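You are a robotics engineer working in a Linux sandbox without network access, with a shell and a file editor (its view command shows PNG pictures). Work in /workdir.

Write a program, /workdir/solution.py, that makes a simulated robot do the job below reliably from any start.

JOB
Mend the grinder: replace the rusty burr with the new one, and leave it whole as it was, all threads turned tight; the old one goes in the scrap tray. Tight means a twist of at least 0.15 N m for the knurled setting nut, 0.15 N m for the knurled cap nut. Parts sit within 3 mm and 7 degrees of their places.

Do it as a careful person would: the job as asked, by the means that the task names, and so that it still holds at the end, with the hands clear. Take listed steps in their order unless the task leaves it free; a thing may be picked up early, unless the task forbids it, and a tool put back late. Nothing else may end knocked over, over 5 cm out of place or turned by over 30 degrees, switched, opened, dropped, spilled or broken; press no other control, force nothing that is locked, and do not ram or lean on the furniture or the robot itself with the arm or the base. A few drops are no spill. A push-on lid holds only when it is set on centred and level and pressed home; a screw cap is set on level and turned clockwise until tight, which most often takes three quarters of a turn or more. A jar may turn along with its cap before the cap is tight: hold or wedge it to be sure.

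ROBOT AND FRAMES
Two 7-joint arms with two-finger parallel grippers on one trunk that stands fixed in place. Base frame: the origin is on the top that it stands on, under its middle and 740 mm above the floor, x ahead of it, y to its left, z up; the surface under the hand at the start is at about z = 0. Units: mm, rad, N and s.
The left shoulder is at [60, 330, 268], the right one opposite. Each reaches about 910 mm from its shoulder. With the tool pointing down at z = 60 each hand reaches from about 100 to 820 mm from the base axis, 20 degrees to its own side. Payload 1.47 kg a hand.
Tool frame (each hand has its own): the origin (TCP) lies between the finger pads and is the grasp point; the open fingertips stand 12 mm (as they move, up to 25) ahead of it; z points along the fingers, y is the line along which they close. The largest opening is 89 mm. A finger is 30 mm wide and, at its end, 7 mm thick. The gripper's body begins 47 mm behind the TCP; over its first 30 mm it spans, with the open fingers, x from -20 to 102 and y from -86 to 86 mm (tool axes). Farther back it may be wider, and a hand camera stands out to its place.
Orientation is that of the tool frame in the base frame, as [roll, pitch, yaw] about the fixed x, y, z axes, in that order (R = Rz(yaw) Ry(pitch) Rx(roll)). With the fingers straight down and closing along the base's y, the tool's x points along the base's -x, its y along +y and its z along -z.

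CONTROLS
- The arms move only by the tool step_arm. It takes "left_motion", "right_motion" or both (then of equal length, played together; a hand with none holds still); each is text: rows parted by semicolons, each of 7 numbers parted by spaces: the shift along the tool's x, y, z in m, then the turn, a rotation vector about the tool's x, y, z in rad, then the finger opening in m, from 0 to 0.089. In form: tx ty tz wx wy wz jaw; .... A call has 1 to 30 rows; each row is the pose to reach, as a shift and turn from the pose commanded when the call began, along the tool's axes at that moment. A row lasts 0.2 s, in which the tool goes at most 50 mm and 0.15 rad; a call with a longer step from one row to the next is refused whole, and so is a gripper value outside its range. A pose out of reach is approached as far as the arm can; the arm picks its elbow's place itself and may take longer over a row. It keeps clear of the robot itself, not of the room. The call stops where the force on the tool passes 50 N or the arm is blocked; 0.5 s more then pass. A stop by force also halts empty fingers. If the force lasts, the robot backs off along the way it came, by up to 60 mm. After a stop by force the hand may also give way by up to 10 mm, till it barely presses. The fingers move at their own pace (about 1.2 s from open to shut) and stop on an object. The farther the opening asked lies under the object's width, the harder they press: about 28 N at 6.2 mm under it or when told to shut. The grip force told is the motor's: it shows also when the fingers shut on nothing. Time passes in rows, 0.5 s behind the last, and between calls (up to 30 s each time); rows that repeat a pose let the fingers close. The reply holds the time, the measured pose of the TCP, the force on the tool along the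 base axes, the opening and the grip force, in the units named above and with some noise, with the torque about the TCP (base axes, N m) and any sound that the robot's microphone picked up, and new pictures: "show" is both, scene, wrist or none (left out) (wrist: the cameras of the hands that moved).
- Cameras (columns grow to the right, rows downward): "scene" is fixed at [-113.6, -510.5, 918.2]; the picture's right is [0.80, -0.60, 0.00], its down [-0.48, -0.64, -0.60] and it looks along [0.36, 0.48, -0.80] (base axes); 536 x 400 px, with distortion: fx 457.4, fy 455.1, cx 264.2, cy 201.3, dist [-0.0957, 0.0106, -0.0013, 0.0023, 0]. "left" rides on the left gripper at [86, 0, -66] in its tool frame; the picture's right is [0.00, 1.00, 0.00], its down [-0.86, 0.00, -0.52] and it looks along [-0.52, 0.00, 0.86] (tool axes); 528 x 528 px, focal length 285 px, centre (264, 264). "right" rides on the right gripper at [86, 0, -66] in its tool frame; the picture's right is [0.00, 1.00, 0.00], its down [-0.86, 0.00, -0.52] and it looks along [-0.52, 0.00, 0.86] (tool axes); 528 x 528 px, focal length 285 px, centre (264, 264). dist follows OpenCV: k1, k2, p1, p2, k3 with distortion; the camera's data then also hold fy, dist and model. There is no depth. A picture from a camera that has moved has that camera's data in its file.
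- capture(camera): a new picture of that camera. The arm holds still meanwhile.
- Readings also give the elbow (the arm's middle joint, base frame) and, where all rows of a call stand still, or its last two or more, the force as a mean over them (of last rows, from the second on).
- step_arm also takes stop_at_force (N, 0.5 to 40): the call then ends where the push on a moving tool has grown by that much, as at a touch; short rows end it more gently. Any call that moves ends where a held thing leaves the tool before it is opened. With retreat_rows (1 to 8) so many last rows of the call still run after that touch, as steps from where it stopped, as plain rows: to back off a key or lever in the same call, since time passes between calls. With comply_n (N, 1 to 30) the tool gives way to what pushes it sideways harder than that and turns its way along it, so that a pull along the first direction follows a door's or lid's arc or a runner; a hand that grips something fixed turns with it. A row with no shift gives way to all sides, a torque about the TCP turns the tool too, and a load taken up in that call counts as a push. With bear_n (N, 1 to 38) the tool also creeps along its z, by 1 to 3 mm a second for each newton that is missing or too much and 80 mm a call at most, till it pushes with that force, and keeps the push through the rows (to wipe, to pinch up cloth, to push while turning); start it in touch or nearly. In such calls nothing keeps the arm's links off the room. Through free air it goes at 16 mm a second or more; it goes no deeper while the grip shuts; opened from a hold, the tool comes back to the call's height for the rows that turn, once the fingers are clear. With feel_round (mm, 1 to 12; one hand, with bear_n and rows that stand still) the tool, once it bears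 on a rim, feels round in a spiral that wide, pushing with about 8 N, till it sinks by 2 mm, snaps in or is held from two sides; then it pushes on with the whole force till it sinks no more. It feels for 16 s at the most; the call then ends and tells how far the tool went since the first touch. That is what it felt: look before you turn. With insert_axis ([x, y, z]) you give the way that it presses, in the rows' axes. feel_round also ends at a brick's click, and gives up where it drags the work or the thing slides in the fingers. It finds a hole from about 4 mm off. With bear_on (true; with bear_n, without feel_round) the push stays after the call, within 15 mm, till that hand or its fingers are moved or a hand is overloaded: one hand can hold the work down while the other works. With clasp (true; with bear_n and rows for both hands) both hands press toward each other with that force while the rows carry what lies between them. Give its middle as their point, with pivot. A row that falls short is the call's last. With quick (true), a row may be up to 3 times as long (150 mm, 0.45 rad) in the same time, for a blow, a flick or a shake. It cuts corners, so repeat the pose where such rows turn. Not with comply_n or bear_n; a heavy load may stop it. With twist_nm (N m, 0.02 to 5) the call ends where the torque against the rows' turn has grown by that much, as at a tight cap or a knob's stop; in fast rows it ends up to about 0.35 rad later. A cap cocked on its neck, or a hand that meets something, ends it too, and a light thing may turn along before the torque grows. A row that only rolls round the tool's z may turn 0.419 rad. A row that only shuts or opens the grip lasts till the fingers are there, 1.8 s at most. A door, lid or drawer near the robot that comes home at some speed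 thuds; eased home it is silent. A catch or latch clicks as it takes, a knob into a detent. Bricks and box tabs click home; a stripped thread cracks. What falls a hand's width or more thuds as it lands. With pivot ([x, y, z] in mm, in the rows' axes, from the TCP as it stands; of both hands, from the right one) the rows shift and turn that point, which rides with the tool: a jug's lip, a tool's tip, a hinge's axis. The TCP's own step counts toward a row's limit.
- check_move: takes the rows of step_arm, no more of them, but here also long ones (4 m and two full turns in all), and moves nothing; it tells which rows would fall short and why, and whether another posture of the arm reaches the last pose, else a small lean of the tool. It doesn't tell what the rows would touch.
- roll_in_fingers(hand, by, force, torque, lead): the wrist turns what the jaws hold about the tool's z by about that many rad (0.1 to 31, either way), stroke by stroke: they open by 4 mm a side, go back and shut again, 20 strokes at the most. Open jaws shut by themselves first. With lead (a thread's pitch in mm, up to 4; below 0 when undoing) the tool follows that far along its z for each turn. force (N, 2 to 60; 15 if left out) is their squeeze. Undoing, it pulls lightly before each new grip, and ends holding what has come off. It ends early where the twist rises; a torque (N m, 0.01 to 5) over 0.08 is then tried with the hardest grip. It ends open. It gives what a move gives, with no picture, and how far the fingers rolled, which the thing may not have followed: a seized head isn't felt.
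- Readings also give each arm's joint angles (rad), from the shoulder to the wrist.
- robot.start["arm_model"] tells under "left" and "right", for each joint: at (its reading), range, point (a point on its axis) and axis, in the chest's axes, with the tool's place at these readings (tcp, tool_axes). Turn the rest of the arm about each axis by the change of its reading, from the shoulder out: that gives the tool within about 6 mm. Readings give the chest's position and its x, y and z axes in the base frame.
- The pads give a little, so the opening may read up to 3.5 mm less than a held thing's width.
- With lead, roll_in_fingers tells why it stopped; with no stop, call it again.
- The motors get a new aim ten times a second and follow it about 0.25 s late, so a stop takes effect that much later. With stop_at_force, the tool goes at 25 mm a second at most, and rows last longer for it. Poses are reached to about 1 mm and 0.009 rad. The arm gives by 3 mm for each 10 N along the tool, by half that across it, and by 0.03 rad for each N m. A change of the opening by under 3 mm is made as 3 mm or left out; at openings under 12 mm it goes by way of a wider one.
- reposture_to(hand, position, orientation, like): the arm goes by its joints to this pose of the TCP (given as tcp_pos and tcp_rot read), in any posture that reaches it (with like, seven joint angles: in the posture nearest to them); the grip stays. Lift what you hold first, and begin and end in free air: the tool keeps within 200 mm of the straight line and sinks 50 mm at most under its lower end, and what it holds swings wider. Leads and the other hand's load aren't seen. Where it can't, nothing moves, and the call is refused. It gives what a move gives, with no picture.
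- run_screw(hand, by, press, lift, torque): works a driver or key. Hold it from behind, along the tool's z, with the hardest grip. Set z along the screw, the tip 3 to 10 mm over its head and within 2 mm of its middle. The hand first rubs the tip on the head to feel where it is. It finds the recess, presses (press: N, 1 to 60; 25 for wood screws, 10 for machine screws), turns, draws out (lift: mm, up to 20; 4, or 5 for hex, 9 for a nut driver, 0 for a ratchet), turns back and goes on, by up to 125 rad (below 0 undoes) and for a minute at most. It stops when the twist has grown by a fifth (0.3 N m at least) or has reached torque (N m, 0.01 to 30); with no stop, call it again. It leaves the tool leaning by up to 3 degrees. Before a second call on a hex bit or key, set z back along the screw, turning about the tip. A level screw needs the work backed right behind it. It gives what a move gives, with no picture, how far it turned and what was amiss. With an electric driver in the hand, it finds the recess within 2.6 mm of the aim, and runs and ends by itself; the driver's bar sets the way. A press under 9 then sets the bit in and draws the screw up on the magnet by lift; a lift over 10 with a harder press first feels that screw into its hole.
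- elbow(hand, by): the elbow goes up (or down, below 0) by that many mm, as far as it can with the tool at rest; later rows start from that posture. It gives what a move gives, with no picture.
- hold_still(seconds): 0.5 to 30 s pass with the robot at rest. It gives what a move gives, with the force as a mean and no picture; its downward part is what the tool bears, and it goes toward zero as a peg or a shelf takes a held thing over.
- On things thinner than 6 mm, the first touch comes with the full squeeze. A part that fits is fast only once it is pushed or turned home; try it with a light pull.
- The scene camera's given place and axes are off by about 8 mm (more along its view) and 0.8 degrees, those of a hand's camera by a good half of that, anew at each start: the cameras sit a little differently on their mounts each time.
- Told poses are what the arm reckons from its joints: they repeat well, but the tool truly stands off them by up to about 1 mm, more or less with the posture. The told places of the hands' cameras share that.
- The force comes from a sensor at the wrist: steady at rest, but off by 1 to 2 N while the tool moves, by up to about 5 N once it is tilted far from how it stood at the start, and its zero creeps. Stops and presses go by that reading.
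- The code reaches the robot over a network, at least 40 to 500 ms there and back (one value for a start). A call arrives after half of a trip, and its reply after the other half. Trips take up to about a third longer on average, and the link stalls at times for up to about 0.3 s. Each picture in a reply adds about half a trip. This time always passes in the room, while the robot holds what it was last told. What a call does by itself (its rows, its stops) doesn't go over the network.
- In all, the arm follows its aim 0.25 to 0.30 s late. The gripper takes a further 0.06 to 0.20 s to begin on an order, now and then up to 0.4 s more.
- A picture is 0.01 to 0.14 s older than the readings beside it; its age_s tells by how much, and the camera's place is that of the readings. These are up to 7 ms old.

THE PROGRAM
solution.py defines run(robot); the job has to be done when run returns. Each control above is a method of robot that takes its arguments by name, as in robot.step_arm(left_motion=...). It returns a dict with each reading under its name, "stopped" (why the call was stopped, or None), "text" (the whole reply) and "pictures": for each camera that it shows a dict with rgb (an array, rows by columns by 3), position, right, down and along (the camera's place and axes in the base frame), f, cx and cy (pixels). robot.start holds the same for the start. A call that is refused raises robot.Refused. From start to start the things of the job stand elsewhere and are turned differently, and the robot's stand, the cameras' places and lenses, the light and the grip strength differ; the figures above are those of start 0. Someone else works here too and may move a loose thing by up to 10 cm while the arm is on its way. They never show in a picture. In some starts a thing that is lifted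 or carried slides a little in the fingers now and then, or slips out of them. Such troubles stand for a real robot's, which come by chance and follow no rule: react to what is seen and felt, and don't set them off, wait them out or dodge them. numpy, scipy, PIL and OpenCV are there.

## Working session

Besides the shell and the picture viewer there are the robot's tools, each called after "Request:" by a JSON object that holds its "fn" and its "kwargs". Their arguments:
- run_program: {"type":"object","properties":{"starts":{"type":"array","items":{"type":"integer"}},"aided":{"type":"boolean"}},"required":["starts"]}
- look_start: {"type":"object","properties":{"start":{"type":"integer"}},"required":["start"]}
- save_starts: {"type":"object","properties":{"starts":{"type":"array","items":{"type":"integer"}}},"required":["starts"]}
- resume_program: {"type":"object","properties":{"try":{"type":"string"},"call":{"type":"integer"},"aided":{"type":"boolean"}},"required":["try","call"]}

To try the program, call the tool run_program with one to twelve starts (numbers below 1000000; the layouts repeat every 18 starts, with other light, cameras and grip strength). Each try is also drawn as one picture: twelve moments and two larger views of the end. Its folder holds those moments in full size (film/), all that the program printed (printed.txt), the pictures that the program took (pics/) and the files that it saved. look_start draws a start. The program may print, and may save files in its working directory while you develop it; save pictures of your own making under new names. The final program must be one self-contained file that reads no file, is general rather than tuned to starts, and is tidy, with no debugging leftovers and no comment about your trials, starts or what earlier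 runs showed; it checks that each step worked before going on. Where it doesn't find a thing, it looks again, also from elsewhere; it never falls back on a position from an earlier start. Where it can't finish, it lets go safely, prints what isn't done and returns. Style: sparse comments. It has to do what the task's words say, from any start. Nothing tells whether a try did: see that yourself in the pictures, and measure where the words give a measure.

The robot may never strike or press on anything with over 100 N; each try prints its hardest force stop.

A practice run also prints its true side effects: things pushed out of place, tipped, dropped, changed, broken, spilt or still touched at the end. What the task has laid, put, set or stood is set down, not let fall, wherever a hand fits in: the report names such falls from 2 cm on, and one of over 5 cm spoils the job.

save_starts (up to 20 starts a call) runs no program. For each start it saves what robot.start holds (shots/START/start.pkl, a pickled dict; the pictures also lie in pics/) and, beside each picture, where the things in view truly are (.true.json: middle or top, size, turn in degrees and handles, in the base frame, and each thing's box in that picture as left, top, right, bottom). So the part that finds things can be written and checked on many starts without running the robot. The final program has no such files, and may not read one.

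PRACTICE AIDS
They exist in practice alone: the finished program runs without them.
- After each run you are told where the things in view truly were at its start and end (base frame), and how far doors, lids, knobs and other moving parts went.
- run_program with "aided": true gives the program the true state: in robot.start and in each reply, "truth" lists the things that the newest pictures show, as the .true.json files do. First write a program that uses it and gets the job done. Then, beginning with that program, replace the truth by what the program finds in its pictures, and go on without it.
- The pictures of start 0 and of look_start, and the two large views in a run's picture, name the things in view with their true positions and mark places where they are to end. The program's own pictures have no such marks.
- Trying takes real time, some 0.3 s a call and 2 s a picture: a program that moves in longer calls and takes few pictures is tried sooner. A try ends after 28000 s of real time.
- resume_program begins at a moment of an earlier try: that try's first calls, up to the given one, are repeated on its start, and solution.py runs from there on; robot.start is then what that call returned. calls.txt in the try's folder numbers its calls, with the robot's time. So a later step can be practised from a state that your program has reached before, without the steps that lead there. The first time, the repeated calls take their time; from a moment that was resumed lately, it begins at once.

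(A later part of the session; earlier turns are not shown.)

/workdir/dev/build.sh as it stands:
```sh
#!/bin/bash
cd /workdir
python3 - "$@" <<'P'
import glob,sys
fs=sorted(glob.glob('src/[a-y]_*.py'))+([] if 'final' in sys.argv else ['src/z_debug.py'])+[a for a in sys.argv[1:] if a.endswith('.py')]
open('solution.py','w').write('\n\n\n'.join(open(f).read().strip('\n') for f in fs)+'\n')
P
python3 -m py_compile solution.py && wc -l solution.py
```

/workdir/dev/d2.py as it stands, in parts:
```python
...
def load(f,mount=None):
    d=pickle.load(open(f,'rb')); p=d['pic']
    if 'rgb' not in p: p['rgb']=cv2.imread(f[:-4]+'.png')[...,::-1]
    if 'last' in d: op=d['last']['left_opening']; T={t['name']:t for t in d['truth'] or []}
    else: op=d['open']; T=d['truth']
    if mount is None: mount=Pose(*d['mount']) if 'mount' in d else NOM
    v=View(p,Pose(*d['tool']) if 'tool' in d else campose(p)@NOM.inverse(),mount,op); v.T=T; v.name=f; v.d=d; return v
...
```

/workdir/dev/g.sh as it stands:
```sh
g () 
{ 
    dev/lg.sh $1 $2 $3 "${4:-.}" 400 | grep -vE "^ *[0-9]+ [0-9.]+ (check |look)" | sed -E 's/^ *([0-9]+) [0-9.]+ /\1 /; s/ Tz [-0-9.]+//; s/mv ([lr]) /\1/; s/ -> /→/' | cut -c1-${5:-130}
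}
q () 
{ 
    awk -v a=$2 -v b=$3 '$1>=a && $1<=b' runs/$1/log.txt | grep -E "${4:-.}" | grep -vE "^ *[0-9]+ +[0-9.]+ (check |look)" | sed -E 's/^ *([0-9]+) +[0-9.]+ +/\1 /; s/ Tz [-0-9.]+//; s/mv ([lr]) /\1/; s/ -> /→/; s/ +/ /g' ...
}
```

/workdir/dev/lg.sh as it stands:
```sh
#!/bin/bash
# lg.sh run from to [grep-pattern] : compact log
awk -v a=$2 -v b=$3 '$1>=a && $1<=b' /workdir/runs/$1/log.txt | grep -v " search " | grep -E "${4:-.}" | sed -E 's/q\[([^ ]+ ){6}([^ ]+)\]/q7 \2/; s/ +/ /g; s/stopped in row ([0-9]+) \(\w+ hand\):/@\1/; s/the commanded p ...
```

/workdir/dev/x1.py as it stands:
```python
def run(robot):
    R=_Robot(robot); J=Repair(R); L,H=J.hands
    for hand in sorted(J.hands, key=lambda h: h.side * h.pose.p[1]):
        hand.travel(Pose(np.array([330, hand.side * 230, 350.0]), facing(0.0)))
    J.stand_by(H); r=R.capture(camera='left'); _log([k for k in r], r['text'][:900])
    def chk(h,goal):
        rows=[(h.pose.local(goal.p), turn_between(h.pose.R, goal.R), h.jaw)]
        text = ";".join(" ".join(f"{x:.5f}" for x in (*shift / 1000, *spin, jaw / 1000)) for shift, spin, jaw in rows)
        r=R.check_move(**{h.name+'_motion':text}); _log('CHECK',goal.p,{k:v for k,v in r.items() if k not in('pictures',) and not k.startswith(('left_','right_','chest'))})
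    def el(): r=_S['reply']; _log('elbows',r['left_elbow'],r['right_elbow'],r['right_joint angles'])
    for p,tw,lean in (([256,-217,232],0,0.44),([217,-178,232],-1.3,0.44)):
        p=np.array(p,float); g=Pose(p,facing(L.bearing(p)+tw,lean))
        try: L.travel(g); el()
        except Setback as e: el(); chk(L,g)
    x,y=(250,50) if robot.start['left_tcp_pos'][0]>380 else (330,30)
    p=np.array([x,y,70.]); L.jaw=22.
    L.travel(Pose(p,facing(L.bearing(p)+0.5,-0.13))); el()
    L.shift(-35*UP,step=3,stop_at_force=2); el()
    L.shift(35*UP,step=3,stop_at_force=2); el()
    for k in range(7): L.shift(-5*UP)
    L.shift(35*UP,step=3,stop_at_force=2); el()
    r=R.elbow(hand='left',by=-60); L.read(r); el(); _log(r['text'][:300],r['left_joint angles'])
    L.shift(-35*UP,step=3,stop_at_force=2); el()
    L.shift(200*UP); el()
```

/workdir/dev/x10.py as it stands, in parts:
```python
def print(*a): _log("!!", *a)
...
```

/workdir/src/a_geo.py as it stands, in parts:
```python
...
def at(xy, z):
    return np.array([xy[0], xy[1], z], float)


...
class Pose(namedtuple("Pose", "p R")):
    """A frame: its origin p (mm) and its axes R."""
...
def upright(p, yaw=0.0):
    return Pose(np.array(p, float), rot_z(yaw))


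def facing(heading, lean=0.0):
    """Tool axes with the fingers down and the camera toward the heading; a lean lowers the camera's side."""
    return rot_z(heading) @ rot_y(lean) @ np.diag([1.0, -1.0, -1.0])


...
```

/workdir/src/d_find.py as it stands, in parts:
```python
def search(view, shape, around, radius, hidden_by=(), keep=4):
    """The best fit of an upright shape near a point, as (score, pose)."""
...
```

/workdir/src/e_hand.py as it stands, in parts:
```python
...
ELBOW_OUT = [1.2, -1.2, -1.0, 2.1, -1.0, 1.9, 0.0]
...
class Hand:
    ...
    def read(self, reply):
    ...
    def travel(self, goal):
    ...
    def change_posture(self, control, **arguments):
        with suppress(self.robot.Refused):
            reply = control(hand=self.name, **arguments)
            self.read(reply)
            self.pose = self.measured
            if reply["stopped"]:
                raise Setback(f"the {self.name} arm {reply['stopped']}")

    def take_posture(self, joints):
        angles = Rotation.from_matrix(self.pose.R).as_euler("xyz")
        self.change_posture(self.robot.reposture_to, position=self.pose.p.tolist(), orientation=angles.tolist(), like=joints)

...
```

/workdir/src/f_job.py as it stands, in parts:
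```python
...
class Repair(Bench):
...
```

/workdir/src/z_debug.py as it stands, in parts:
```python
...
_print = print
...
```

```bash
cd /workdir; cp -r src dev/src_026; grep -hE "reposture_to|elbow" runs/026_start0/log.txt | head -40; grep -hB4 -m3 "reposture_to" runs/026_start1/log.txt | cut -c1-200; python3 - <<'P'
import pickle,glob
s=pickle.load(open(sorted(glob.glob('shots/*/start.pkl'))[0],'rb'))
import pprint; pprint.pprint(s['arm_model'])
P
```

```text
   9   28.5 elbow right [0.377, -0.709, 0.003, 2.293, 0.002, 1.557, 0.379] 
  11   32.8 reposture_to right [0.899, -1.094, -0.627, 2.04, -0.611, 2.018, 0.283] 
  28   60.8 elbow left [0.942, -0.035, 0.386, 1.957, 0.014, 1.213, 0.785] 
 103  227.7 elbow left [0.663, -0.106, 0.415, 2.653, 0.075, 0.59, -0.056] 
 122  264.8 elbow left [0.827, 0.475, 0.311, 1.92, -0.216, 0.707, 0.147] 
 168  387.9 elbow left [0.618, 0.215, 0.325, 2.276, -0.113, 0.663, 0.08] 
 188  430.5 elbow left [0.923, -0.482, 0.435, 2.775, 0.271, 0.827, -0.204] 
 207  469.4 elbow left [0.534, -0.017, 0.251, 2.557, 0.007, 0.6, -0.005] 
 231  515.5 elbow left [0.346, -0.103, 0.148, 2.559, 0.016, 1.124, -0.01] 
 232  516.6 elbow left [0.346, -0.103, 0.148, 2.559, 0.016, 1.124, -0.01] 
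 234  521.9 reposture_to left [0.899, -1.093, -0.623, 2.042, -0.613, 2.019, 0.281] 
 235  523.8 elbow right [-0.113, -0.684, -0.276, 2.105, -0.173, 1.7, -0.353] 
 294  631.5 elbow right [0.939, -0.398, 0.12, 2.377, 0.03, 1.599, -0.049] 
 295  632.6 elbow right [0.937, -0.398, 0.122, 2.377, 0.031, 1.599, -0.049] 
 297  638.1 reposture_to right [0.895, -1.093, -0.621, 2.042, -0.613, 2.016, 0.284] 
 298  640.0 elbow left [-0.108, -0.686, -0.278, 2.105, -0.176, 1.7, -0.351] 
 345  729.4 elbow left [0.328, -0.014, 1.002, 2.037, 0.01, 1.11, 1.244] 
 364  767.6 elbow left [0.552, -0.003, 0.782, 2.03, 0.002, 1.115, -0.716] 
 384  801.6 elbow left [0.555, -0.003, 0.778, 2.026, 0.003, 1.119, 0.0] 
 388  810.1 reposture_to left [0.897, -1.091, -0.623, 2.04, -0.613, 2.018, 0.281] 
 389  812.0 elbow right [-0.119, -0.688, -0.271, 2.107, -0.175, 1.696, -0.351] 
 450  827.0 elbow right [-0.384, -0.656, -0.117, 2.112, -0.073, 1.677, -0.482] 
 452  831.1 reposture_to right [0.899, -1.093, -0.623, 2.04, -0.613, 2.019, 0.284] 
 453  833.0 elbow left [-0.11, -0.684, -0.278, 2.107, -0.175, 1.698, -0.351] 
 479  870.3 elbow left [0.48, -0.007, 0.85, 2.03, 0.005, 1.117, 2.096] 
 481  876.1 reposture_to left [0.897, -1.093, -0.621, 2.04, -0.613, 2.018, 0.283] 
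 482  878.0 elbow right [-0.108, -0.686, -0.278, 2.105, -0.178, 1.7, -0.351] 
 613  918.0 elbow right [-0.644, -1.293, 0.187, 2.85, 0.18, 1.585, 1.255] 
 617  925.2 reposture_to right [0.901, -1.093, -0.623, 2.039, -0.613, 2.021, 0.279] 
 618  927.1 elbow left [-0.108, -0.684, -0.278, 2.105, -0.176, 1.698, -0.349] 
 624  938.2 elbow left [1.627, -0.007, -0.295, 2.03, 0.002, 1.117, -2.101] 
 628  947.3 reposture_to left [0.901, -1.091, -0.625, 2.04, -0.613, 2.021, 0.279] 
 629  949.1 elbow right [-0.103, -0.688, -0.279, 2.108, -0.18, 1.698, -0.349] 
 750  978.5 elbow right [-0.374, -0.654, -0.122, 2.11, -0.077, 1.677, -0.483] 
 752  982.0 reposture_to right [0.899, -1.091, -0.623, 2.042, -0.611, 2.019, 0.283] 
 753  983.9 elbow left [-0.108, -0.682, -0.278, 2.103, -0.175, 1.702, -0.353] 
 757  992.1 elbow left [-0.206, -0.218, 1.447, 1.995, 0.234, 1.182, 1.414] 
 761  997.5 elbow left [-0.038, -0.003, 1.136, 1.834, 0.003, 1.312, 0.003] 
 762  999.9 reposture_to left [-0.037, -0.003, 1.136, 1.834, 0.003, 1.312, 0.003] 
 764 1006.4 reposture_to left [0.899, -1.093, -0.623, 2.04, -0.611, 2.019, 0.286] 
   8   11.6 look 002_r [ 310.2 -230.3  349.2]
   8   11.6 search r260 0.20 [328.3  27.6   0.1] y28.4 t0.0
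   9   27.8 elbow right [0.627, -0.717, -0.159, 2.293, -0.103, 1.562, 0.508] 
  10   30.4    mv r 9 [-19.9 249.9 -50.9] -0.00 -> [290.4, -480.0, 401.4] q[0.53 -0.89 -0.56 2.07 -0.45 1.84 0.02] F [ 0.1  0.3 -0.4] Tz 0.0 o 88.7 
  11   31.6 reposture_to right [0.897, -1.094, -0.621, 2.042, -0.613, 2.016, 0.283] 
--
  96  209.2 weigh 0.51 [ 108. -170.    1.] t68 | 0.41 [-87.   0.   1.] t71 | 0.33 [ 103. -172.   -0.] t1
  96  209.2 == inspect crank
  97  226.7 elbow left [0.99, -0.244, 0.075, 2.283, 0.023, 1.1, -0.023] 
  98  230.5    mv l 16 [-419.9 -271.5 -168.4] -1.08 -> [288.4, 479.8, 402.4] q[0.43 -0.84 -0.53 2.08 -0.40 1.82 -0.04] F [-0.1  0.1 -0.2] Tz 0.0 o 88.7 
  99  231.8 reposture_to left [0.897, -1.091, -0.621, 2.039, -0.611, 2.019, 0.283] 
--
 195  465.9 inspect crank False [ 103.8 -172.6    0. ] y66.3 t0.0 mid [ 103.8 -172.6    0. ] TRUE[[121.0, -136.0] y67.0 t163 z[-23.0, 40.0]]
 195  465.9 == inspect crank
 196  479.3 elbow right [0.956, -1.229, 0.197, 2.759, 0.185, 1.606, 1.232] 
 197  482.9    mv r 15 [ 243.9  264.4 -143.8] -0.20 -> [290.4, -479.7, 398.7] q[0.93 -1.11 -0.62 2.04 -0.62 2.03 0.31] F [-0.4  0.6 -0.5] Tz 0.0 o 88.7 
 198  483.7 reposture_to right [0.902, -1.094, -0.623, 2.042, -0.613, 2.019, 0.288] 
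{'left': {'at': [0.64193,
                 -0.06056,
                 0.1028,
                 1.61757,
                 0.00506,
                 1.58424,
                 -2.39564],
          'axis': [[0.0, 0.0, -1.0],
                   [0.5987, 0.801, 0.0],
                   [0.0484, -0.0362, -0.9982],
                   [0.6775, 0.7355, 0.0062],
                   [-0.7353, 0.6776, -0.0133],
                   [0.6776, 0.7354, 0.0011],
                   [-0.0007, -0.0009, 1.0]],
          'point': [[60.0, 330.0, 0.0],
                    [60.0, 330.0, 0.0],
                    [45.8, 340.6, 292.5],
                    [84.3, 305.1, 295.7],
                    [335.1, 73.4, 377.7],
                    [335.1, 73.4, 377.7],
                    [391.1, 22.0, 280.7]],
          'range': [[-3.05433, 3.05433],
                    [-2.02458, 2.05949],
                    [-3.05433, 3.05433],
                    [-0.05236, 3.15905],
                    [-3.05433, 3.05433],
                    [-1.65806, 3.10669],
                    [-3.05433, 3.05433]],
          'slides': [False, False, False, False, False, False, False],
          'tcp': [391.2, 22.1, 130.9],
          'tool_axes': [[-1.0, -0.0015, -0.0007],
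                        [-0.0015, 1.0, 0.0009],
                        [0.0007, 0.0009, -1.0]]},
 'right': {'at': [1.32523,
                  -1.06587,
                  -0.58486,
                  2.09998,
                  -0.55048,
                  1.96402,
                  -2.35759],
           'axis': [[0.0, 0.0, 1.0],
                    [-0.97, 0.2431, 0.0],
                    [-0.2128, -0.849, 0.4837],
                    [-0.7439, 0.4617, 0.4832],
                    [0.6543, 0.6504, 0.3858],
                    [-0.7052, 0.709, 0.0007],
                    [0.0016, 0.0025, -1.0]],
           'point': [[60.0, -330.0, 0.0],
                     [60.0, -330.0, 0.0],
                     [-2.3, -578.8, 141.8],
                     [30.9, -565.3, 180.1],
                     [265.6, -389.2, 373.1],
                     [265.6, -389.2, 373.1],
                     [319.6, -335.4, 276.3]],
           'range': [[-3.05433, 3.05433],
                     [-2.02458, 2.05949],
                     [-3.05433, 3.05433],
                     [-0.05236, 3.15905],
                     [-3.05433, 3.05433],
                     [-1.65806, 3.10669],
                     [-3.05433, 3.05433]],
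           'slides': [False, False, False, False, False, False, False],
           'tcp': [319.8, -335.0, 126.5],
           'tool_axes': [[-1.0, 0.0013, -0.0015],
                         [0.0013, 1.0, 0.0025],
                         [0.0016, 0.0025, -1.0]]}}
```

```bash
cd /workdir; grep -hE -B1 "reposture_to" runs/026_start*/log.txt | grep -A1 -E "elbow (left|right) \[[-0-9.]+, -?0\.0[0-9]*, [-0-9.]+, 1\.8" | grep -v "^--" | awk '{$1="";$2="";print}' | head -60; sed -n '/^ 757/,/^ 764/p' runs/026_start0/log.txt | cut -c1-220
```

```text
  elbow left [-0.038, -0.003, 1.136, 1.834, 0.003, 1.312, 0.003]
  reposture_to left [-0.037, -0.003, 1.136, 1.834, 0.003, 1.312, 0.003]
  elbow left [-1.246, 0.005, 2.347, 1.841, -0.003, 1.306, -0.002]
  reposture_to left [-1.244, 0.007, 2.347, 1.841, -0.003, 1.304, -0.002]
  elbow left [-1.216, 0.01, 2.323, 1.841, -0.01, 1.307, 0.003]
  reposture_to left [-1.213, 0.01, 2.316, 1.841, -0.009, 1.306, 0.0]
  elbow left [-1.161, 0.01, 2.264, 1.843, -0.007, 1.304, 0.003]
  reposture_to left [-1.159, 0.012, 2.262, 1.843, -0.009, 1.304, 0.005]
  elbow left [-1.468, 0.002, 2.569, 1.838, -0.005, 1.311, 0.0]
  reposture_to left [-1.466, 0.002, 2.567, 1.838, -0.005, 1.311, 0.0]
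  elbow left [-0.995, 0.01, 2.1, 1.838, -0.01, 1.309, 0.007]
  reposture_to left [-0.991, 0.012, 2.098, 1.84, -0.01, 1.307, 0.007]
  elbow left [-1.471, 0.0, 2.571, 1.836, -0.003, 1.307, 0.002]
  reposture_to left [-1.471, 0.0, 2.571, 1.836, -0.003, 1.307, 0.002]
  elbow left [-0.483, 0.054, 1.613, 1.834, -0.059, 1.311, 0.045]
  reposture_to left [0.311, -0.01, 0.787, 1.841, 0.003, 1.304, -0.005]
  elbow right [-1.204, 0.002, 2.307, 1.834, -0.003, 1.307, -0.002]
  reposture_to right [-1.203, 0.002, 2.306, 1.834, -0.003, 1.307, -0.002]
  elbow right [-1.417, 0.002, 2.519, 1.834, -0.003, 1.311, 0.002]
  reposture_to right [-1.414, 0.003, 2.515, 1.836, -0.003, 1.311, 0.003]
  elbow right [-1.412, 0.002, 2.513, 1.84, -0.003, 1.306, 0.003]
  reposture_to right [-1.408, 0.003, 2.512, 1.841, -0.003, 1.306, 0.003]
  elbow right [-1.419, 0.007, 2.52, 1.838, -0.007, 1.307, 0.003]
  reposture_to right [-1.412, 0.007, 2.515, 1.836, -0.007, 1.309, 0.003]
  elbow right [-1.41, 0.009, 2.513, 1.848, -0.009, 1.299, 0.005]
  reposture_to right [-1.407, -0.002, 2.506, 1.836, 0.0, 1.309, -0.002]
  elbow right [-1.414, 0.014, 2.517, 1.845, -0.007, 1.309, 0.002]
  reposture_to right [-1.405, 0.014, 2.508, 1.847, -0.007, 1.309, 0.002]
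  elbow right [-1.1, 0.012, 2.208, 1.838, -0.014, 1.309, 0.007]
  reposture_to right [-1.094, 0.012, 2.203, 1.838, -0.014, 1.309, 0.007]
  elbow right [-1.414, 0.01, 2.517, 1.838, -0.012, 1.306, 0.01]
  reposture_to right [-1.408, 0.01, 2.512, 1.84, -0.012, 1.306, 0.01]
  elbow right [-1.578, 0.005, 2.679, 1.838, -0.005, 1.311, -0.002]
  reposture_to right [-1.571, 0.003, 2.672, 1.838, -0.005, 1.311, -0.002]
  elbow left [-0.024, -0.016, 1.115, 1.843, 0.016, 1.306, -0.01]
  reposture_to left [0.243, -0.01, 0.852, 1.843, 0.009, 1.306, -0.005]
  elbow right [-1.429, 0.0, 2.524, 1.838, 0.0, 1.304, -0.003]
  reposture_to right [-1.428, 0.002, 2.522, 1.84, 0.0, 1.304, -0.003]
  elbow right [-1.426, -0.003, 2.522, 1.836, 0.003, 1.309, -0.005]
  reposture_to right [-1.424, -0.003, 2.519, 1.836, 0.003, 1.307, -0.005]
  elbow right [-1.442, 0.01, 2.545, 1.843, -0.007, 1.307, 0.003]
  reposture_to right [-1.436, 0.002, 2.538, 1.834, -0.002, 1.318, -0.002]
  elbow left [-0.503, 0.087, 1.648, 1.838, -0.087, 1.312, 0.07]
  reposture_to left [0.286, -0.01, 0.806, 1.841, 0.009, 1.306, -0.007]
  elbow left [-1.337, 0.007, 2.44, 1.84, -0.002, 1.309, 0.005]
  reposture_to left [-1.335, 0.005, 2.438, 1.838, -0.002, 1.311, 0.005]
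  elbow left [-1.419, 0.007, 2.524, 1.841, -0.009, 1.304, 0.007]
  reposture_to left [-1.414, 0.007, 2.52, 1.841, -0.009, 1.306, 0.007]
  elbow left [-1.248, 0.003, 2.349, 1.836, -0.002, 1.309, -0.002]
  reposture_to left [-1.244, 0.002, 2.346, 1.833, -0.002, 1.312, -0.002]
  elbow left [-1.424, 0.003, 2.525, 1.836, -0.005, 1.309, 0.007]
  reposture_to left [-1.421, 0.003, 2.522, 1.834, -0.007, 1.311, 0.007]
  elbow left [-1.203, 0.009, 2.307, 1.841, -0.009, 1.304, 0.012]
  reposture_to left [-1.199, 0.01, 2.304, 1.843, -0.01, 1.302, 0.014]
  elbow left [-1.552, 0.0, 2.655, 1.834, -0.005, 1.309, 0.01]
  reposture_to left [-1.552, 0.0, 2.655, 1.834, -0.005, 1.309, 0.01]
  elbow left [-1.253, 0.007, 2.356, 1.84, -0.005, 1.307, 0.003]
  reposture_to left [-1.25, 0.009, 2.354, 1.838, -0.007, 1.309, 0.005]
  elbow left [-1.464, 0.007, 2.567, 1.843, -0.005, 1.304, 0.005]
  reposture_to left [-1.461, 0.007, 2.564, 1.84, -0.005, 1.306, 0.005]
 757  992.1 elbow left [-0.206, -0.218, 1.447, 1.995, 0.234, 1.182, 1.414] 
 758  993.1    mv l 1 [0. 0. 0.] 0.00 -> [172.2, -125.2, 250.1] q[-0.21 -0.22 1.45 1.99 0.24 1.18 1.41] F [ 0.1 -0.1  0.3] Tz 0.01 o 88.8 
 759  994.7    mv l 4 [0. 0. 0.] 1.37 -> [172.4, -125.3, 250.0] q[0.03 -0.07 1.27 2.00 0.07 1.16 0.17] F [ 0.1 -0.1  0.6] Tz 0.01 o 88.8 
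 760  996.5    mv l 5 [  21.8 -106.7  -50. ] -0.00 -> [277.3, -96.1, 300.8] q[-0.04 -0.00 1.14 1.83 0.00 1.31 0.00] F [ 0.  -0.3  0.4] Tz 0.01 o 88.8 
 761  997.5 elbow left [-0.038, -0.003, 1.136, 1.834, 0.003, 1.312, 0.003] 
 762  999.9 reposture_to left [-0.037, -0.003, 1.136, 1.834, 0.003, 1.312, 0.003] 
 763 1004.0    mv l 17 [-506.2 -276.1  -97.8] -1.09 -> [289.7, 481.1, 399.7] q[-0.35 -0.65 -0.14 2.10 -0.09 1.68 -0.47] F [-0.1  0.3  0.6] Tz 0.0 o 88.8 
 764 1006.4 reposture_to left [0.899, -1.093, -0.623, 2.04, -0.611, 2.019, 0.286] 
```

```bash
cd /workdir; ls runs | tr '\n' ' ' | tail -c 900; echo; python3 - <<'P'
import glob,re,numpy as np
for run in ('021','026'):
  for d in sorted(glob.glob(f'runs/{run}_start*')):
    Q=[]
    for l in open(d+'/log.txt'):
        m=re.search(r'mv ([lr]).* q\[([^\]]*)\]',l)
        if m: Q.append([float(x) for x in m.group(2).split()])
    Q=np.array(Q)
    if len(Q): print(d,len(Q),'q1 %.1f..%.1f q3 %.1f..%.1f'%(Q[:,0].min(),Q[:,0].max(),Q[:,2].min(),Q[:,2].max()),'wound %d'%(abs(Q[:,2])>1.3).sum())
P
```

```text
tart0 009_start13 009_start17 009_start5 010_start0 010_start17 011_start0 011_start11 011_start13 011_start17 011_start5 011_start8 012_start0 012_start10 012_start11 012_start14 012_start17 012_start8 013_start14 014_start14 015_start0 015_start10 015_start13 015_start14 015_start3 015_start5 016_start10 017_start13 018_start1 018_start12 018_start16 018_start2 018_start4 018_start7 019_start13 019_start15 019_start19 019_start20 019_start22 019_start25 019_start6 019_start9 020_start16 020_start2 020_start20 020_start22 020_start7 020_start9 021_start26 021_start27 021_start28 021_start29 021_start30 021_start31 021_start32 021_start33 021_start34 021_start35 021_start36 021_start37 022_start31 023_start34 024_start34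 025_start1 025_start10 025_start13 025_start16 025_start17 025_start3 025_start8 026_start0 026_start1 026_start2 026_start3 026_start4 026_start5 026_start6 026_start7 
runs/021_start26 397 q1 -1.4..1.1 q3 -0.5..2.5 wound 71
runs/021_start27 383 q1 -0.7..1.9 q3 -1.2..0.6 wound 0
runs/021_start28 488 q1 -1.1..1.1 q3 -0.6..2.0 wound 5
runs/021_start29 330 q1 -0.0..1.9 q3 -0.6..0.8 wound 0
runs/021_start30 369 q1 0.2..1.7 q3 -0.7..0.7 wound 0
runs/021_start31 459 q1 -0.9..1.7 q3 -0.8..0.8 wound 0
runs/021_start32 349 q1 -1.0..1.3 q3 -0.6..1.2 wound 0
runs/021_start33 418 q1 -0.9..1.3 q3 -0.6..1.1 wound 0
runs/021_start34 160 q1 -1.1..1.5 q3 -0.3..0.6 wound 0
runs/021_start35 358 q1 -0.9..1.3 q3 -0.6..1.9 wound 15
runs/021_start36 361 q1 -1.0..1.1 q3 -0.5..0.8 wound 0
runs/021_start37 360 q1 -0.9..1.2 q3 -0.6..0.8 wound 0
runs/026_start0 1368 q1 -3.0..2.5 q3 -1.1..3.0 wound 181
runs/026_start1 1900 q1 -2.1..1.4 q3 -0.6..2.8 wound 537
runs/026_start2 608 q1 -1.0..1.5 q3 -0.6..0.9 wound 0
runs/026_start3 191 q1 -2.8..1.8 q3 -0.9..2.8 wound 86
runs/026_start4 381 q1 -2.2..1.5 q3 -0.6..2.7 wound 79
runs/026_start5 492 q1 -0.9..3.1 q3 -1.7..1.1 wound 20
runs/026_start6 282 q1 -0.9..2.8 q3 -2.1..1.1 wound 12
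runs/026_start7 560 q1 -2.2..1.7 q3 -0.6..2.8 wound 161
```

```bash
cd /workdir; cat > dev/x11.py <<'P'
def _run(robot):
    job=Repair(robot); L,Rr=job.hands
    Rr.travel(Pose(np.array([290.0,-480,400]),facing(0))); Rr.take_posture(ELBOW_OUT)
    h=L
    def Q(): return np.array(_S['reply']['left_joint angles']).round(2).tolist()
    def place(d,b=-1.1,z=300): return Pose(upright(at(h.shoulder,0),b).place([d,0,z]),facing(b))
    def rep(goal,like):
        try:
            r=robot.reposture_to(hand='left',position=goal.p.tolist(),orientation=Rotation.from_matrix(goal.R).as_euler('xyz').tolist(),like=like)
            h.read(r); h.pose=h.measured; _print('rep',like,'->',Q(),r['stopped'],r['text'][:160].replace('\n',' '))
        except robot.Refused as e: _print('refused',like,e)
    def wind():
        for k in range(6):
            h.travel(place(400)); h.change_posture(robot.elbow,by=-60); h.travel(place(560)); h.change_posture(robot.elbow,by=300)
            _print('wind',Q())
            if abs(Q()[2])>1.8: break
        h.travel(place(478)); h.change_posture(robot.elbow,by=300); _print('neutral',Q())
    for d in (380,560):
        wind()
        rep(place(d),[1.1,-0.35 if d<478 else 0.35,0,2.2 if d<478 else 1.4,0,1.3,0])
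    wind()
    rep(place(478),[1.1,0,0,1.85,0,1.3,0])
P
dev/build.sh dev/x11.py
```

```text
1833 solution.py
```

Request:
{"fn": "run_program", "kwargs": {"starts": [0]}}

```text
start 0: the program ran to its end; ended at 92 s after 47 calls; force stops 0; side effects: none; picture: runs/027_start0/film.png
truly, at the start (base frame, mm): hand grinder middle [170.0, -125.0, 91.0], turned -117.0 degrees; new burr middle [265.0, -378.0, 23.0], turned -90.0 degrees; spacer sleeve middle [170.0, -125.0, 122.0], turned -117.0 degrees; brass hopper middle [170.0, -125.0, 114.0], turned -117.0 degrees; grinder crank middle [153.0, -159.0, 175.0], turned -117.0 degrees; knurled setting nut middle [170.0, -125.0, 152.0], turned -117.0 degrees; knurled cap nut middle [170.0, -125.0, 180.0], turned -117.0 degrees; rusty burr middle [170.0, -125.0, 97.0], turned -117.0 degrees; mill scrap top [263.0, 219.0, 4.0], turned -103.0 degrees; leaflet middle [542.0, -87.0, 133.0], turned -92.0 degrees; spares mat middle [265.0, -378.0, 3.0], turned -90.0 degrees; checked napkin middle [498.0, -454.0, 22.0], its own corners [[586.0, -397.0, 1.0], [525.0, -505.0, 1.0], [519.0, -530.0, 1.0], [391.0, -335.0, 1.0]], 26% lying open
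truly, at the end (base frame, mm): hand grinder middle [170.0, -125.0, 91.0], turned -117.0 degrees; new burr middle [265.0, -378.0, 23.0], turned -90.0 degrees; spacer sleeve middle [170.0, -125.0, 122.0], turned -117.0 degrees; brass hopper middle [170.0, -125.0, 114.0], turned -117.0 degrees; grinder crank middle [153.0, -159.0, 175.0], turned -117.0 degrees; knurled setting nut middle [170.0, -125.0, 152.0], turned -117.0 degrees; knurled cap nut middle [170.0, -125.0, 180.0], turned -117.0 degrees; rusty burr middle [170.0, -125.0, 97.0], turned -117.0 degrees; mill scrap top [263.0, 219.0, 4.0], turned -103.0 degrees; hand grinder drawer middle [155.0, -118.0, 28.0], slid to 0.0 (shut 0.0, open 60.0); leaflet middle [542.0, -87.0, 133.0], turned -92.0 degrees; spares mat middle [265.0, -378.0, 3.0], turned -90.0 degrees; scrap tray middle [263.0, 219.0, 15.0], turned -103.0 degrees; checked napkin middle [498.0, -454.0, 22.0], its own corners [[586.0, -397.0, 1.0], [525.0, -505.0, 1.0], [519.0, -530.0, 1.0], [391.0, -335.0, 1.0]], 26% lying open
truly, parts that move: hand grinder drawer slides from 0 (shut) to 60 (open) mm: 0 at the start, 0 to 0 on the way, 0 at the end
wind [-1.63, -0.32, 2.64, 1.47, 0.15, 1.4, -0.1]
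neutral [-1.49, 0.0, 2.59, 1.84, -0.0, 1.31, 0.0]
rep [1.1, -0.35, 0, 2.2, 0, 1.3, 0] -> [1.09, -0.34, 0.0, 2.17, 0.0, 1.3, 0.0] None clock: 25.7 left_tcp_pos: [232.5, -9.0, 299.8] left_tcp_rot: [3.141, -0.002, -1.096] left_ft_force: [-0.3, 0.1, 0.1] left_torque: [-0.01, -0.03, 0.0] left_openi
wind [1.74, 0.38, -0.81, 1.46, 0.27, 1.42, -0.18]
wind [1.73, 0.38, -0.81, 1.46, 0.28, 1.42, -0.18]
wind [1.73, 0.37, -0.79, 1.47, 0.26, 1.41, -0.16]
wind [1.77, 0.4, -0.86, 1.46, 0.3, 1.42, -0.2]
wind [1.3, 0.29, -0.24, 1.47, 0.06, 1.39, -0.04]
wind [1.74, 0.38, -0.81, 1.47, 0.28, 1.41, -0.18]
neutral [1.92, -0.01, -0.81, 1.84, -0.01, 1.31, 0.01]
rep [1.1, 0.35, 0, 1.4, 0, 1.3, 0] -> [1.08, 0.29, 0.03, 1.47, -0.01, 1.39, 0.01] None clock: 76.5 left_tcp_pos: [314.3, -169.2, 299.8] left_tcp_rot: [-3.138, 0.002, -1.098] left_ft_force: [0.2, -0.3, -0.2] left_torque: [0.03, 0.04, 0.01] left_ope
wind [-1.75, -0.3, 2.79, 1.47, 0.1, 1.38, -0.07]
neutral [-1.64, 0.01, 2.74, 1.84, -0.01, 1.3, 0.01]
rep [1.1, 0, 0, 1.85, 0, 1.3, 0] -> [-1.64, 0.01, 2.74, 1.84, -0.0, 1.3, 0.0] None clock: 91.8 left_tcp_pos: [276.3, -95.9, 300.6] left_tcp_rot: [3.14, -0.005, -1.099] left_ft_force: [0.4, 0.2, -0.1] left_torque: [-0.03, 0.06, 0.0] left_openin
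end t92 calls 47
```

```bash
cd /workdir; cat dev/slips.py | head -30; python3 dev/slips.py 2>&1 | tail -32 | cut -c1-200; python3 dev/drops.py 026 | cut -c1-190
```

```text
import re,glob,sys,collections
N=collections.defaultdict(list); T=collections.defaultdict(list)
for r in sys.argv[1:]:
  for d in sorted(glob.glob(f'runs/{r}_start*')):
    cur=None; zs=[]
    for l in open(d+'/log.txt'):
        m=re.search(r'== (\w+) ?(.*)',l)
        if m:
            if cur and zs: N[cur].append((d.split('start')[1],zs))
            cur=m[2] if m[1]=='slip_on' else None; zs=[]
        m=re.search(r'check_hold (.*?) (True|False) .* t([\d.]+)',l)
        if m and cur: T[m[1]].append(round(float(m[3]))); hz=float(re.search(r'hold \[(.*?)\]',l)[1].split()[2])
        if cur and ' mv ' in l and 'touch' in l: zs.append(round(eval(re.search(r'-> (\[.*?\])',l)[1])[2]-hz))
for k,v in N.items(): print(k,len(v),[(s,z) for s,z in v if len(z)>1])
for k,v in T.items(): print(k,sorted(collections.Counter(v).items()))
start0
  c66 cap (232,14) t0 z0 63s LIP
  c259 new (261,-377) t0 z6 63s LIP
  c309 space (275,-8) t0 z0 66s LIP
  c375 setti (194,-128) t136 z87 812s Liiiiiiiiiiiiiiiiiiiiiiiiiiiiiiiiii!N DIG
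start1
  c89 crank (121,-136) t163 z-23 2484s LIP LIP LIP LIP!o Liiiiiiiiiiiiiiiiiiiiii!m LIP LIP LIP LIP!o LIPP LIP LIP LI!oP LIP LIP 
  c1373 space (399,12) t90 z-4 150s LIU LIP
  c1549 hoppe (458,208) t0 z0 111s LIP
  c1602 setti (456,48) t0 z0 224s LiIPP
  c2154 crank (268,-14) t163 z-23 138s LIP!oO
  c2238 cap (102,37) t180 z0 955s LIP!oP!oP!oPP!oP!oP!oP!oPP!oP!oP!oP!o!o
start2
  c64 cap (303,-1) t0 z0 55s LIP
  c158 setti (147,51) t0 z0 66s LIP
  c360 hoppe (352,-118) t0 z0 104s LIP
  c409 setti (160,-27) t0 z0 259s LiiIU!c LIPP
  c636 crank (299,-214) t0 z0 116s LIPP
  c704 cap (281,105) t90 z-4 398s LIU!m LIU LIP!cP LIP
start3
  c85 crank (387,-346) t159 z-22 615s LiiiiiiiIP!rP!rP!rP!rP!rP!rP!rP!rP!rP!rP!r!o
start4
  c167 setti (200,82) t0 z156 654s Liiiiiiiiiiiiiiiiiiiiiiiiiiiiiiiii!N DIG
start5
  c236 space (299,58) t0 z0 135s LIP!l LIP
  c319 rusty (254,298) t0 z0 62s LIP
  c433 setti (167,39) t90 z0 489s LiiiiIU LIP!oP!l LIP!oPP!r!r!r!r!r!r!r!r!o!r!r!r
start6
  c70 cap (274,-97) t90 z0 401s LIU LiiIU LIU LIU!o LIU LIP
  c292 crank (382,-61) t73 z-6 160s Liiiiii!r L!r L!r L!r L!r L!r L!r L!r L!r L!r L!r!o!r!r!r
start7
  c71 cap (204,26) t0 z0 243s LIP!l!r LIP!l LIP
  c325 rusty (272,199) t103 z-13 193s LIU LIU LIP
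  c569 crank (394,-87) t73 z-6 236s LiiiIU LIP
  c789 cap (232,57) t0 z130 189s LiiiIU!rU!rU!rU!rU!rU!rU!rU!rU!rU!rU!r!o
```

```bash
cd /workdir; grep -l "has left" runs/0{0[5-9],1[0-2],18,19,2[01]}_start*/log.txt 2>/dev/null | while read f; do grep -H "has left" $f | awk '{print $1,$2,$3,$4,$5,$6,$7}' | sed 's/runs.//; s/.log.txt//'; done; q 026_start1 89 125 "inspect|weigh|spot|!!|DROP|best_grip|check_hold" 200 | head -30
```

```text
011_start5: 210 476.8 !! the new burr
018_start2: 265 542.5 !! the crank has
018_start2: 960 2195.4 !! the hopper has
018_start2:1012 2347.1 !! the hopper has left
018_start2:1200 2902.8 !! the hopper has left
018_start2:1200 2902.8 FAIL hopper the hopper has
018_start2:1237 2966.6 !! the spacer sleeve has
018_start2:1485 3395.4 !! the new burr has
018_start7: 235 503.5 !! the crank has
019_start15: 277 536.5 !! the hopper has
020_start2: 464 785.5 !! the spacer sleeve
020_start22: 317 657.8 !! the new burr
020_start22: 635 1448.0 !! the crank has
020_start7: 141 333.6 !! the setting nut
020_start7: 179 393.0 !! the hopper has
020_start9: 497 681.9 !! the spacer sleeve
021_start26: 270 543.8 !! the spacer sleeve
021_start28: 158 399.9 !! the hopper has
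021_start28: 257 643.8 !! the new burr
021_start28: 513 1238.2 !! the cap nut
021_start31: 243 549.9 !! the new burr
021_start31: 462 995.0 !! the crank has
021_start33: 313 637.6 !! the setting nutbash: q: command not found
```

```bash
cd /workdir; source dev/g.sh; q 026_start1 89 135 "inspect|weigh|spot|!!|DROP|best_grip|check_hold" 200 | head -30; echo; q 026_start5 640 760 "mv|!!|elbow|repos" 170 | head -40
```

```text
89 DROP crank 1 [250.2 -19. 0. ] take_off crank
89 !! dropped
96 weigh 0.51 [ 108. -170. 1.] t68 | 0.41 [-87. 0. 1.] t71 | 0.33 [ 103. -172. -0.] t1
96 == inspect crank
120 weigh 0.53 [ 104. -172. -2.] t7 | 0.28 [ 104. -172. -6.] t46 | 0.27 [ 109. -167. -3.] t78
120 inspect crank True [ 104.5 -172.8 0. ] y67.2 t0.0 mid [ 104.5 -172.8 0. ] TRUE[[121.0, -136.0] y67.0 t163 z[-23.0, 40.0]]
121 best_grip right crank tw -0.1 lean 0.60 crowd 0
127 spot crank False [ 104.5 -172.8 0. ] y67.2 t0.0 TRUE[[121.0, -136.0] y67.0 t163 z[-23.0, 40.0]]
130 weigh 0.60 [ 104. -172. 1.] t0 | 0.40 [32. 3. -0.] t73 | 0.37 [ 338. -188. 0.] t73
130 == inspect crank

640 l4 [ 0.5 -0.3 0. ] -0.00→[131.7, -20.8, 71.9] q[0.90 -0.08 0.47 2.64 0.07 0.57 -0.05] F [-0.6 0.2 0.3] o 44.0 
641 l11 [-0.1 -0.1 45. ] -0.00→[132.1, -20.0, 26.5] q[0.89 0.08 0.46 2.66 -0.10 0.41 0.07] F [-0.6 0.1 0.5] o 44.0 
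642 l3 [0. 0. 0.] 0.00→[132.1, -20.0, 26.6] q[0.89 0.08 0.46 2.66 -0.10 0.41 0.07] F [-0.4 0.2 0.6] o 31.2 
643 l2 [ -0. -0. -15.] 0.00→[132.2, -20.0, 42.1] q[0.89 0.02 0.48 2.66 -0.02 0.46 0.02] F [-0.6 0.3 -0.5] o 31.2 
645 l14 [-129.1 -252. -190.6] -0.33→[353.3, 157.6, 232.3] q[0.61 -0.45 -0.07 2.46 -0.04 1.13 -0.47] F [-0.6 0.2 -0.4] o 31.2 
647 l8 [0. 0. 0.] -3.27→[353.3, 156.3, 232.3] q[0.01 -0.50 0.46 2.45 0.23 1.16 2.56] F [-0.5 0.3 -0.1] o 31.2 
648 l4 [-0.6 -0.1 20.9] -0.00→[353.3, 156.5, 211.2] q[0.01 -0.48 0.48 2.49 0.24 1.09 2.56] F [-0.3 0.2 -0.3] o 31.2 
649 l12 [-0. -0. 35.] 0.00→[353.4, 156.2, 182.4] q[0.00 -0.44 0.50 2.55 0.24 1.00 2.57] F [-1. 0.6 0.6] o 31.2 stopped in row 12 (left hand): touch
650 l22 [-0. 0.2 1.3] 5.37→[353.2, 156.5, 181.7] q[0.90 -0.41 -0.35 2.56 -0.17 0.98 -2.45] F [-0.8 0.2 -0.2] o 31.2 
651 l4 [-0. 0. -1.2] 0.00→[353.2, 156.6, 182.0] q[0.90 -0.41 -0.35 2.56 -0.16 0.98 -2.45] F [-0.6 0.3 -0.1] o 31.2 
652 l4 [-0. 0. -1.2] 0.00→[353.3, 156.5, 183.9] q[0.90 -0.41 -0.35 2.55 -0.16 0.98 -2.45] F [-0.5 0.3 -0.2] o 31.2 
653 l4 [-0. 0. -1.2] 0.00→[353.1, 156.6, 184.7] q[0.90 -0.41 -0.35 2.55 -0.16 0.99 -2.45] F [-0.5 0.2 -0.2] o 31.2 
653 !! the thread of the setting nut did not catch
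654 l10 [ -0. 0. -47.9] 0.00→[353.2, 156.7, 233.1] q[0.90 -0.47 -0.32 2.45 -0.16 1.15 -2.45] F [-0.5 0.2 -0.3] o 31.2 
656 l1 [0. 0. 0.] 0.00→[353.4, 156.7, 232.9] q[0.90 -0.47 -0.32 2.45 -0.16 1.14 -2.45] F [-0.5 0.1 -0.3] o 31.2 
657 l8 [0. 0. 0.] -3.16→[353.8, 156.3, 232.9] q[0.30 -0.45 0.20 2.45 0.10 1.13 0.47] F [-0.6 0.4 -0.1] o 30.8 
658 l7 [ 41.7 -182.4 0.1] -0.00→[390.7, 340.2, 233.3] q[0.14 -0.48 -0.15 2.48 -0.07 1.15 0.06] F [-0.6 0.1 -0.3] o 30.8 
659 l20 [-0.1 -0. 99.5] -0.00→[390.2, 339.7, 133.0] q[0.13 -0.34 -0.17 2.67 -0.07 0.81 0.05] F [-0.6 0.3 -0.4] o 30.8 
660 l14 [-0.1 -0.1 64.7] -0.00→[389.8, 339.9, 67.8] q[0.14 -0.15 -0.18 2.74 -0.05 0.56 0.03] F [-0.6 0.2 -0.1] o 30.8 
662 l2 [-0.3 -0.1 -4.6] -0.00→[389.6, 339.8, 73.2] q[0.14 -0.17 -0.18 2.73 -0.05 0.57 0.04] F [-0.5 0.1 -0.3] o 30.8 
663 l7 [-0. -0. 32.] 0.00→[390.0, 340.5, 41.0] q[0.15 -0.05 -0.18 2.75 -0.02 0.45 0.01] F [-0.6 0.3 -0.2] o 30.8 
664 l9 [ 0. -0. 18.] 0.00→[389.8, 340.0, 31.4] q[0.15 -0.02 -0.18 2.75 -0.00 0.41 0.00] F [-0.5 0.2 0.5] o 30.8 stopped in row 7 (left hand): touch
665 l3 [0. 0. 0.] 0.00→[389.8, 340.0, 31.4] q[0.15 -0.02 -0.18 2.75 -0.00 0.41 0.00] F [-0.5 0.3 0.3] o 49.3 
666 l2 [ -0. 0. -48.] 0.00→[389.3, 340.3, 79.4] q[0.13 -0.19 -0.17 2.73 -0.06 0.60 0.04] F [-0.4 0.1 0.2] o 49.3 
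669 l3 [0.2 0.3 7.6] 0.00→[390.0, 339.7, 71.7] q[0.14 -0.16 -0.17 2.73 -0.05 0.57 0.04] F [-0.4 0.2 0.2] o 52.4 
671 l4 [-0.1 -0.1 0. ] 0.00→[390.0, 339.7, 71.8] q[0.14 -0.16 -0.18 2.73 -0.05 0.57 0.03] F [-0.5 0.2 0.3] o 44.4 
672 l10 [-0. -0.1 45. ] -0.00→[389.8, 340.2, 27.2] q[0.15 -0.00 -0.18 2.75 0.01 0.39 -0.01] F [-0.4 0.3 0.4] o 44.4 
673 l3 [0. 0. 0.] 0.00→[389.4, 340.2, 26.8] q[0.15 -0.00 -0.18 2.75 0.01 0.39 -0.01] F [-0.6 0.2 0.3] o 30.8 
674 l2 [ -0. 0. -15.] 0.00→[389.1, 340.3, 41.6] q[0.14 -0.06 -0.18 2.75 -0.02 0.45 0.01] F [-0.6 0.4 -0.4] o 30.8 
676 l5 [ -0. 0.2 -191. ] 0.00→[389.7, 340.1, 222.3] q[0.12 -0.48 -0.13 2.51 -0.07 1.11 0.06] F [-0.6 0. 0. ] o 0.0 stopped in row 5 (left hand): the held thing left the t
676 !! the setting nut has left the left hand
677 l3 [ 0. 0. -10.3] 0.00→[389.8, 340.1, 232.5] q[0.12 -0.49 -0.13 2.48 -0.07 1.14 0.06] F [-0.5 0.2 0.2] o 0.0 
679 l2 [ 0.5 0. -1.4] 0.00→[390.8, 339.9, 233.8] q[0.12 -0.48 -0.13 2.48 -0.07 1.15 0.06] F [ 0. 0.1 -0.2] o 39.6 
682 l20 [ -0. -14.3 98.9] -0.04→[389.5, 354.0, 135.4] q[0.09 -0.34 -0.16 2.67 -0.08 0.81 0.07] F [-0.4 0.3 0.3] o 88.4 
683 l12 [ 0.3 -7.9 54.5] -0.02→[389.5, 362.0, 80.3] q[0.08 -0.19 -0.19 2.73 -0.07 0.60 0.04] F [-0.4 0.1 0.2] o 88.4 
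686 l4 [ 0.1 -0.1 -151.9] 0.00→[389.4, 362.6, 232.7] q[0.07 -0.49 -0.15 2.48 -0.08 1.14 0.06] F [-0.9 0.2 0.4] o 88.4 
687 l4 [0. 0. 0.] -1.50→[389.6, 362.3, 232.3] q[-0.23 -0.48 0.12 2.48 0.06 1.14 1.45] F [-0.6 0.2 0.2] o 88.4 
688 l3 [-0.1 0. -0. ] 0.00→[389.6, 362.3, 232.3] q[-0.23 -0.48 0.11 2.48 0.06 1.14 1.45] F [-0.5 0.2 0.3] o 88.4 
689 l20 [-0.1 -0. 98. ] 0.00→[389.5, 361.9, 134.5] q[-0.23 -0.34 0.13 2.67 0.06 0.81 1.46] F [-0.6 0.2 0.4] o 88.4 
690 l12 [ 0. 0. 53.9] 0.00→[389.3, 361.6, 80.2] q[-0.23 -0.19 0.15 2.73 0.04 0.60 1.47] F [-0.5 0.4 0.4] o 88.4 
```

```bash
cd /workdir; source dev/g.sh; grep -h "!!" runs/0{18,19,20,21}_start*/log.txt | sed -E 's/^ *[0-9]+ +[0-9.]+ !! //' | sed -E 's/(cap nut|setting nut|hopper|crank|new burr|rusty burr|spacer sleeve) has left.*/X has left/; s/(left|right) (hand|arm)/H/' | cut -c1-70 | sort | uniq -c | sort -rn | head -30; q 026_start1 2238 2400 "!!|inspect cap|spot|check_hold" 170 | head -20
```

```text
     95 dropped
     57 the H fell short
     29 the H does not reach there
     21 the X has left
     19 the fingers met something on their way
      9 the hand could not rise freely
      6 the H stopped in row 4 (left hand): the force on the tool passed its l
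      5 the rusty burr could not be taken
      3 the hopper could not be taken
      3 the cap nut did not sit well in the fingers
      2 the spacer sleeve did not sit well in the fingers
      2 the spacer sleeve did not meet the surface where it should
      2 the hopper was not found
      2 the grinder has moved
      2 the fingers did not close on the spacer sleeve
      2 the H stopped in row 11 (left hand): the arm was blocked (arm near the
      2 the H stopped in row 1 (left hand): the force on the tool passed its l
      2 Not done: put on the spacer sleeve, put on the hopper, put on the sett
      2 Not done: put on the hopper, put on the setting nut, put on the crank,
      1 the spacer sleeve did not go over the shaft
      1 the rusty burr did not meet the surface where it should
      1 the new burr did not meet the surface where it should
      1 the new burr could not be taken
      1 the fingers did not close on the crank
      1 the crank is not turned as it was
      1 the H stopped in row 9 (left hand): the force on the tool passed its l
      1 the H stopped in row 8 (left hand): the arm was blocked (hand on somet
      1 the H stopped in row 6 (right hand): the force on the tool passed its 
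      1 the H stopped in row 4 (right hand): the arm was blocked; the commande
      1 the H stopped in row 16 (right hand): the force on the tool passed its
2238 !! dropped
2243 == inspect cap nut
2255 inspect cap nut True [102. 37.4 6. ] y0.3 t0.0 mid [102. 37.4 6. ] TRUE[[102.0, 37.0] y-58.0 t180 z[0.0, 20.0]]
2258 spot cap nut True [98.2 38.5 0. ] y0.0 t0.0 TRUE[[102.0, 37.0] y-58.0 t180 z[0.0, 20.0]]
2267 check_hold cap nut True hold [ 1.2 0. 24.1] 0.76 world [306.3 128.4 209.8] y70.8 t1.7 TRUE[[309.0, 131.0] y13.0 t180 z[207.0, 227.0]]
2304 !! the cap nut did not go over the shaft
2312 check_hold cap nut True hold [ 1.2 0.1 24. ] 0.74 world [389.9 -20.9 42.3] y-22.2 t0.5 TRUE[[393.0, -23.0] y-80.0 t180 z[39.0, 59.0]]
2318 spot cap nut True [389. -19.5 0. ] y-0.0 t0.0 TRUE[[393.0, -22.0] y-80.0 t180 z[0.0, 20.0]]
2321 spot cap nut True [389.2 -19. 0. ] y-0.0 t0.0 TRUE[[393.0, -22.0] y-80.0 t180 z[0.0, 20.0]]
2328 check_hold cap nut True hold [ 1.3 0.1 23.6] 0.70 world [305.1 126.1 209.2] y-64.6 t1.4 TRUE[[304.0, 123.0] y-145.0 t180 z[206.0, 226.0]]
2365 !! the cap nut did not go over the shaft
2373 check_hold cap nut True hold [ 1.4 0.1 23.5] 0.75 world [390.3 -20.3 41.7] y-0.1 t1.0 TRUE[[393.0, -22.0] y-81.0 t180 z[38.0, 59.0]]
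2379 spot cap nut True [389.7 -18.7 0. ] y-0.0 t0.0 TRUE[[393.0, -22.0] y-81.0 t180 z[0.0, 20.0]]
2382 spot cap nut True [389.8 -18.4 0. ] y-0.0 t0.0 TRUE[[393.0, -22.0] y-81.0 t180 z[0.0, 20.0]]
2389 check_hold cap nut True hold [ 2.6 0.1 22.5] 0.71 world [306.7 125.8 210.8] y-22.0 t0.3 TRUE[[307.0, 124.0] y-103.0 t179 z[206.0, 227.0]]
```

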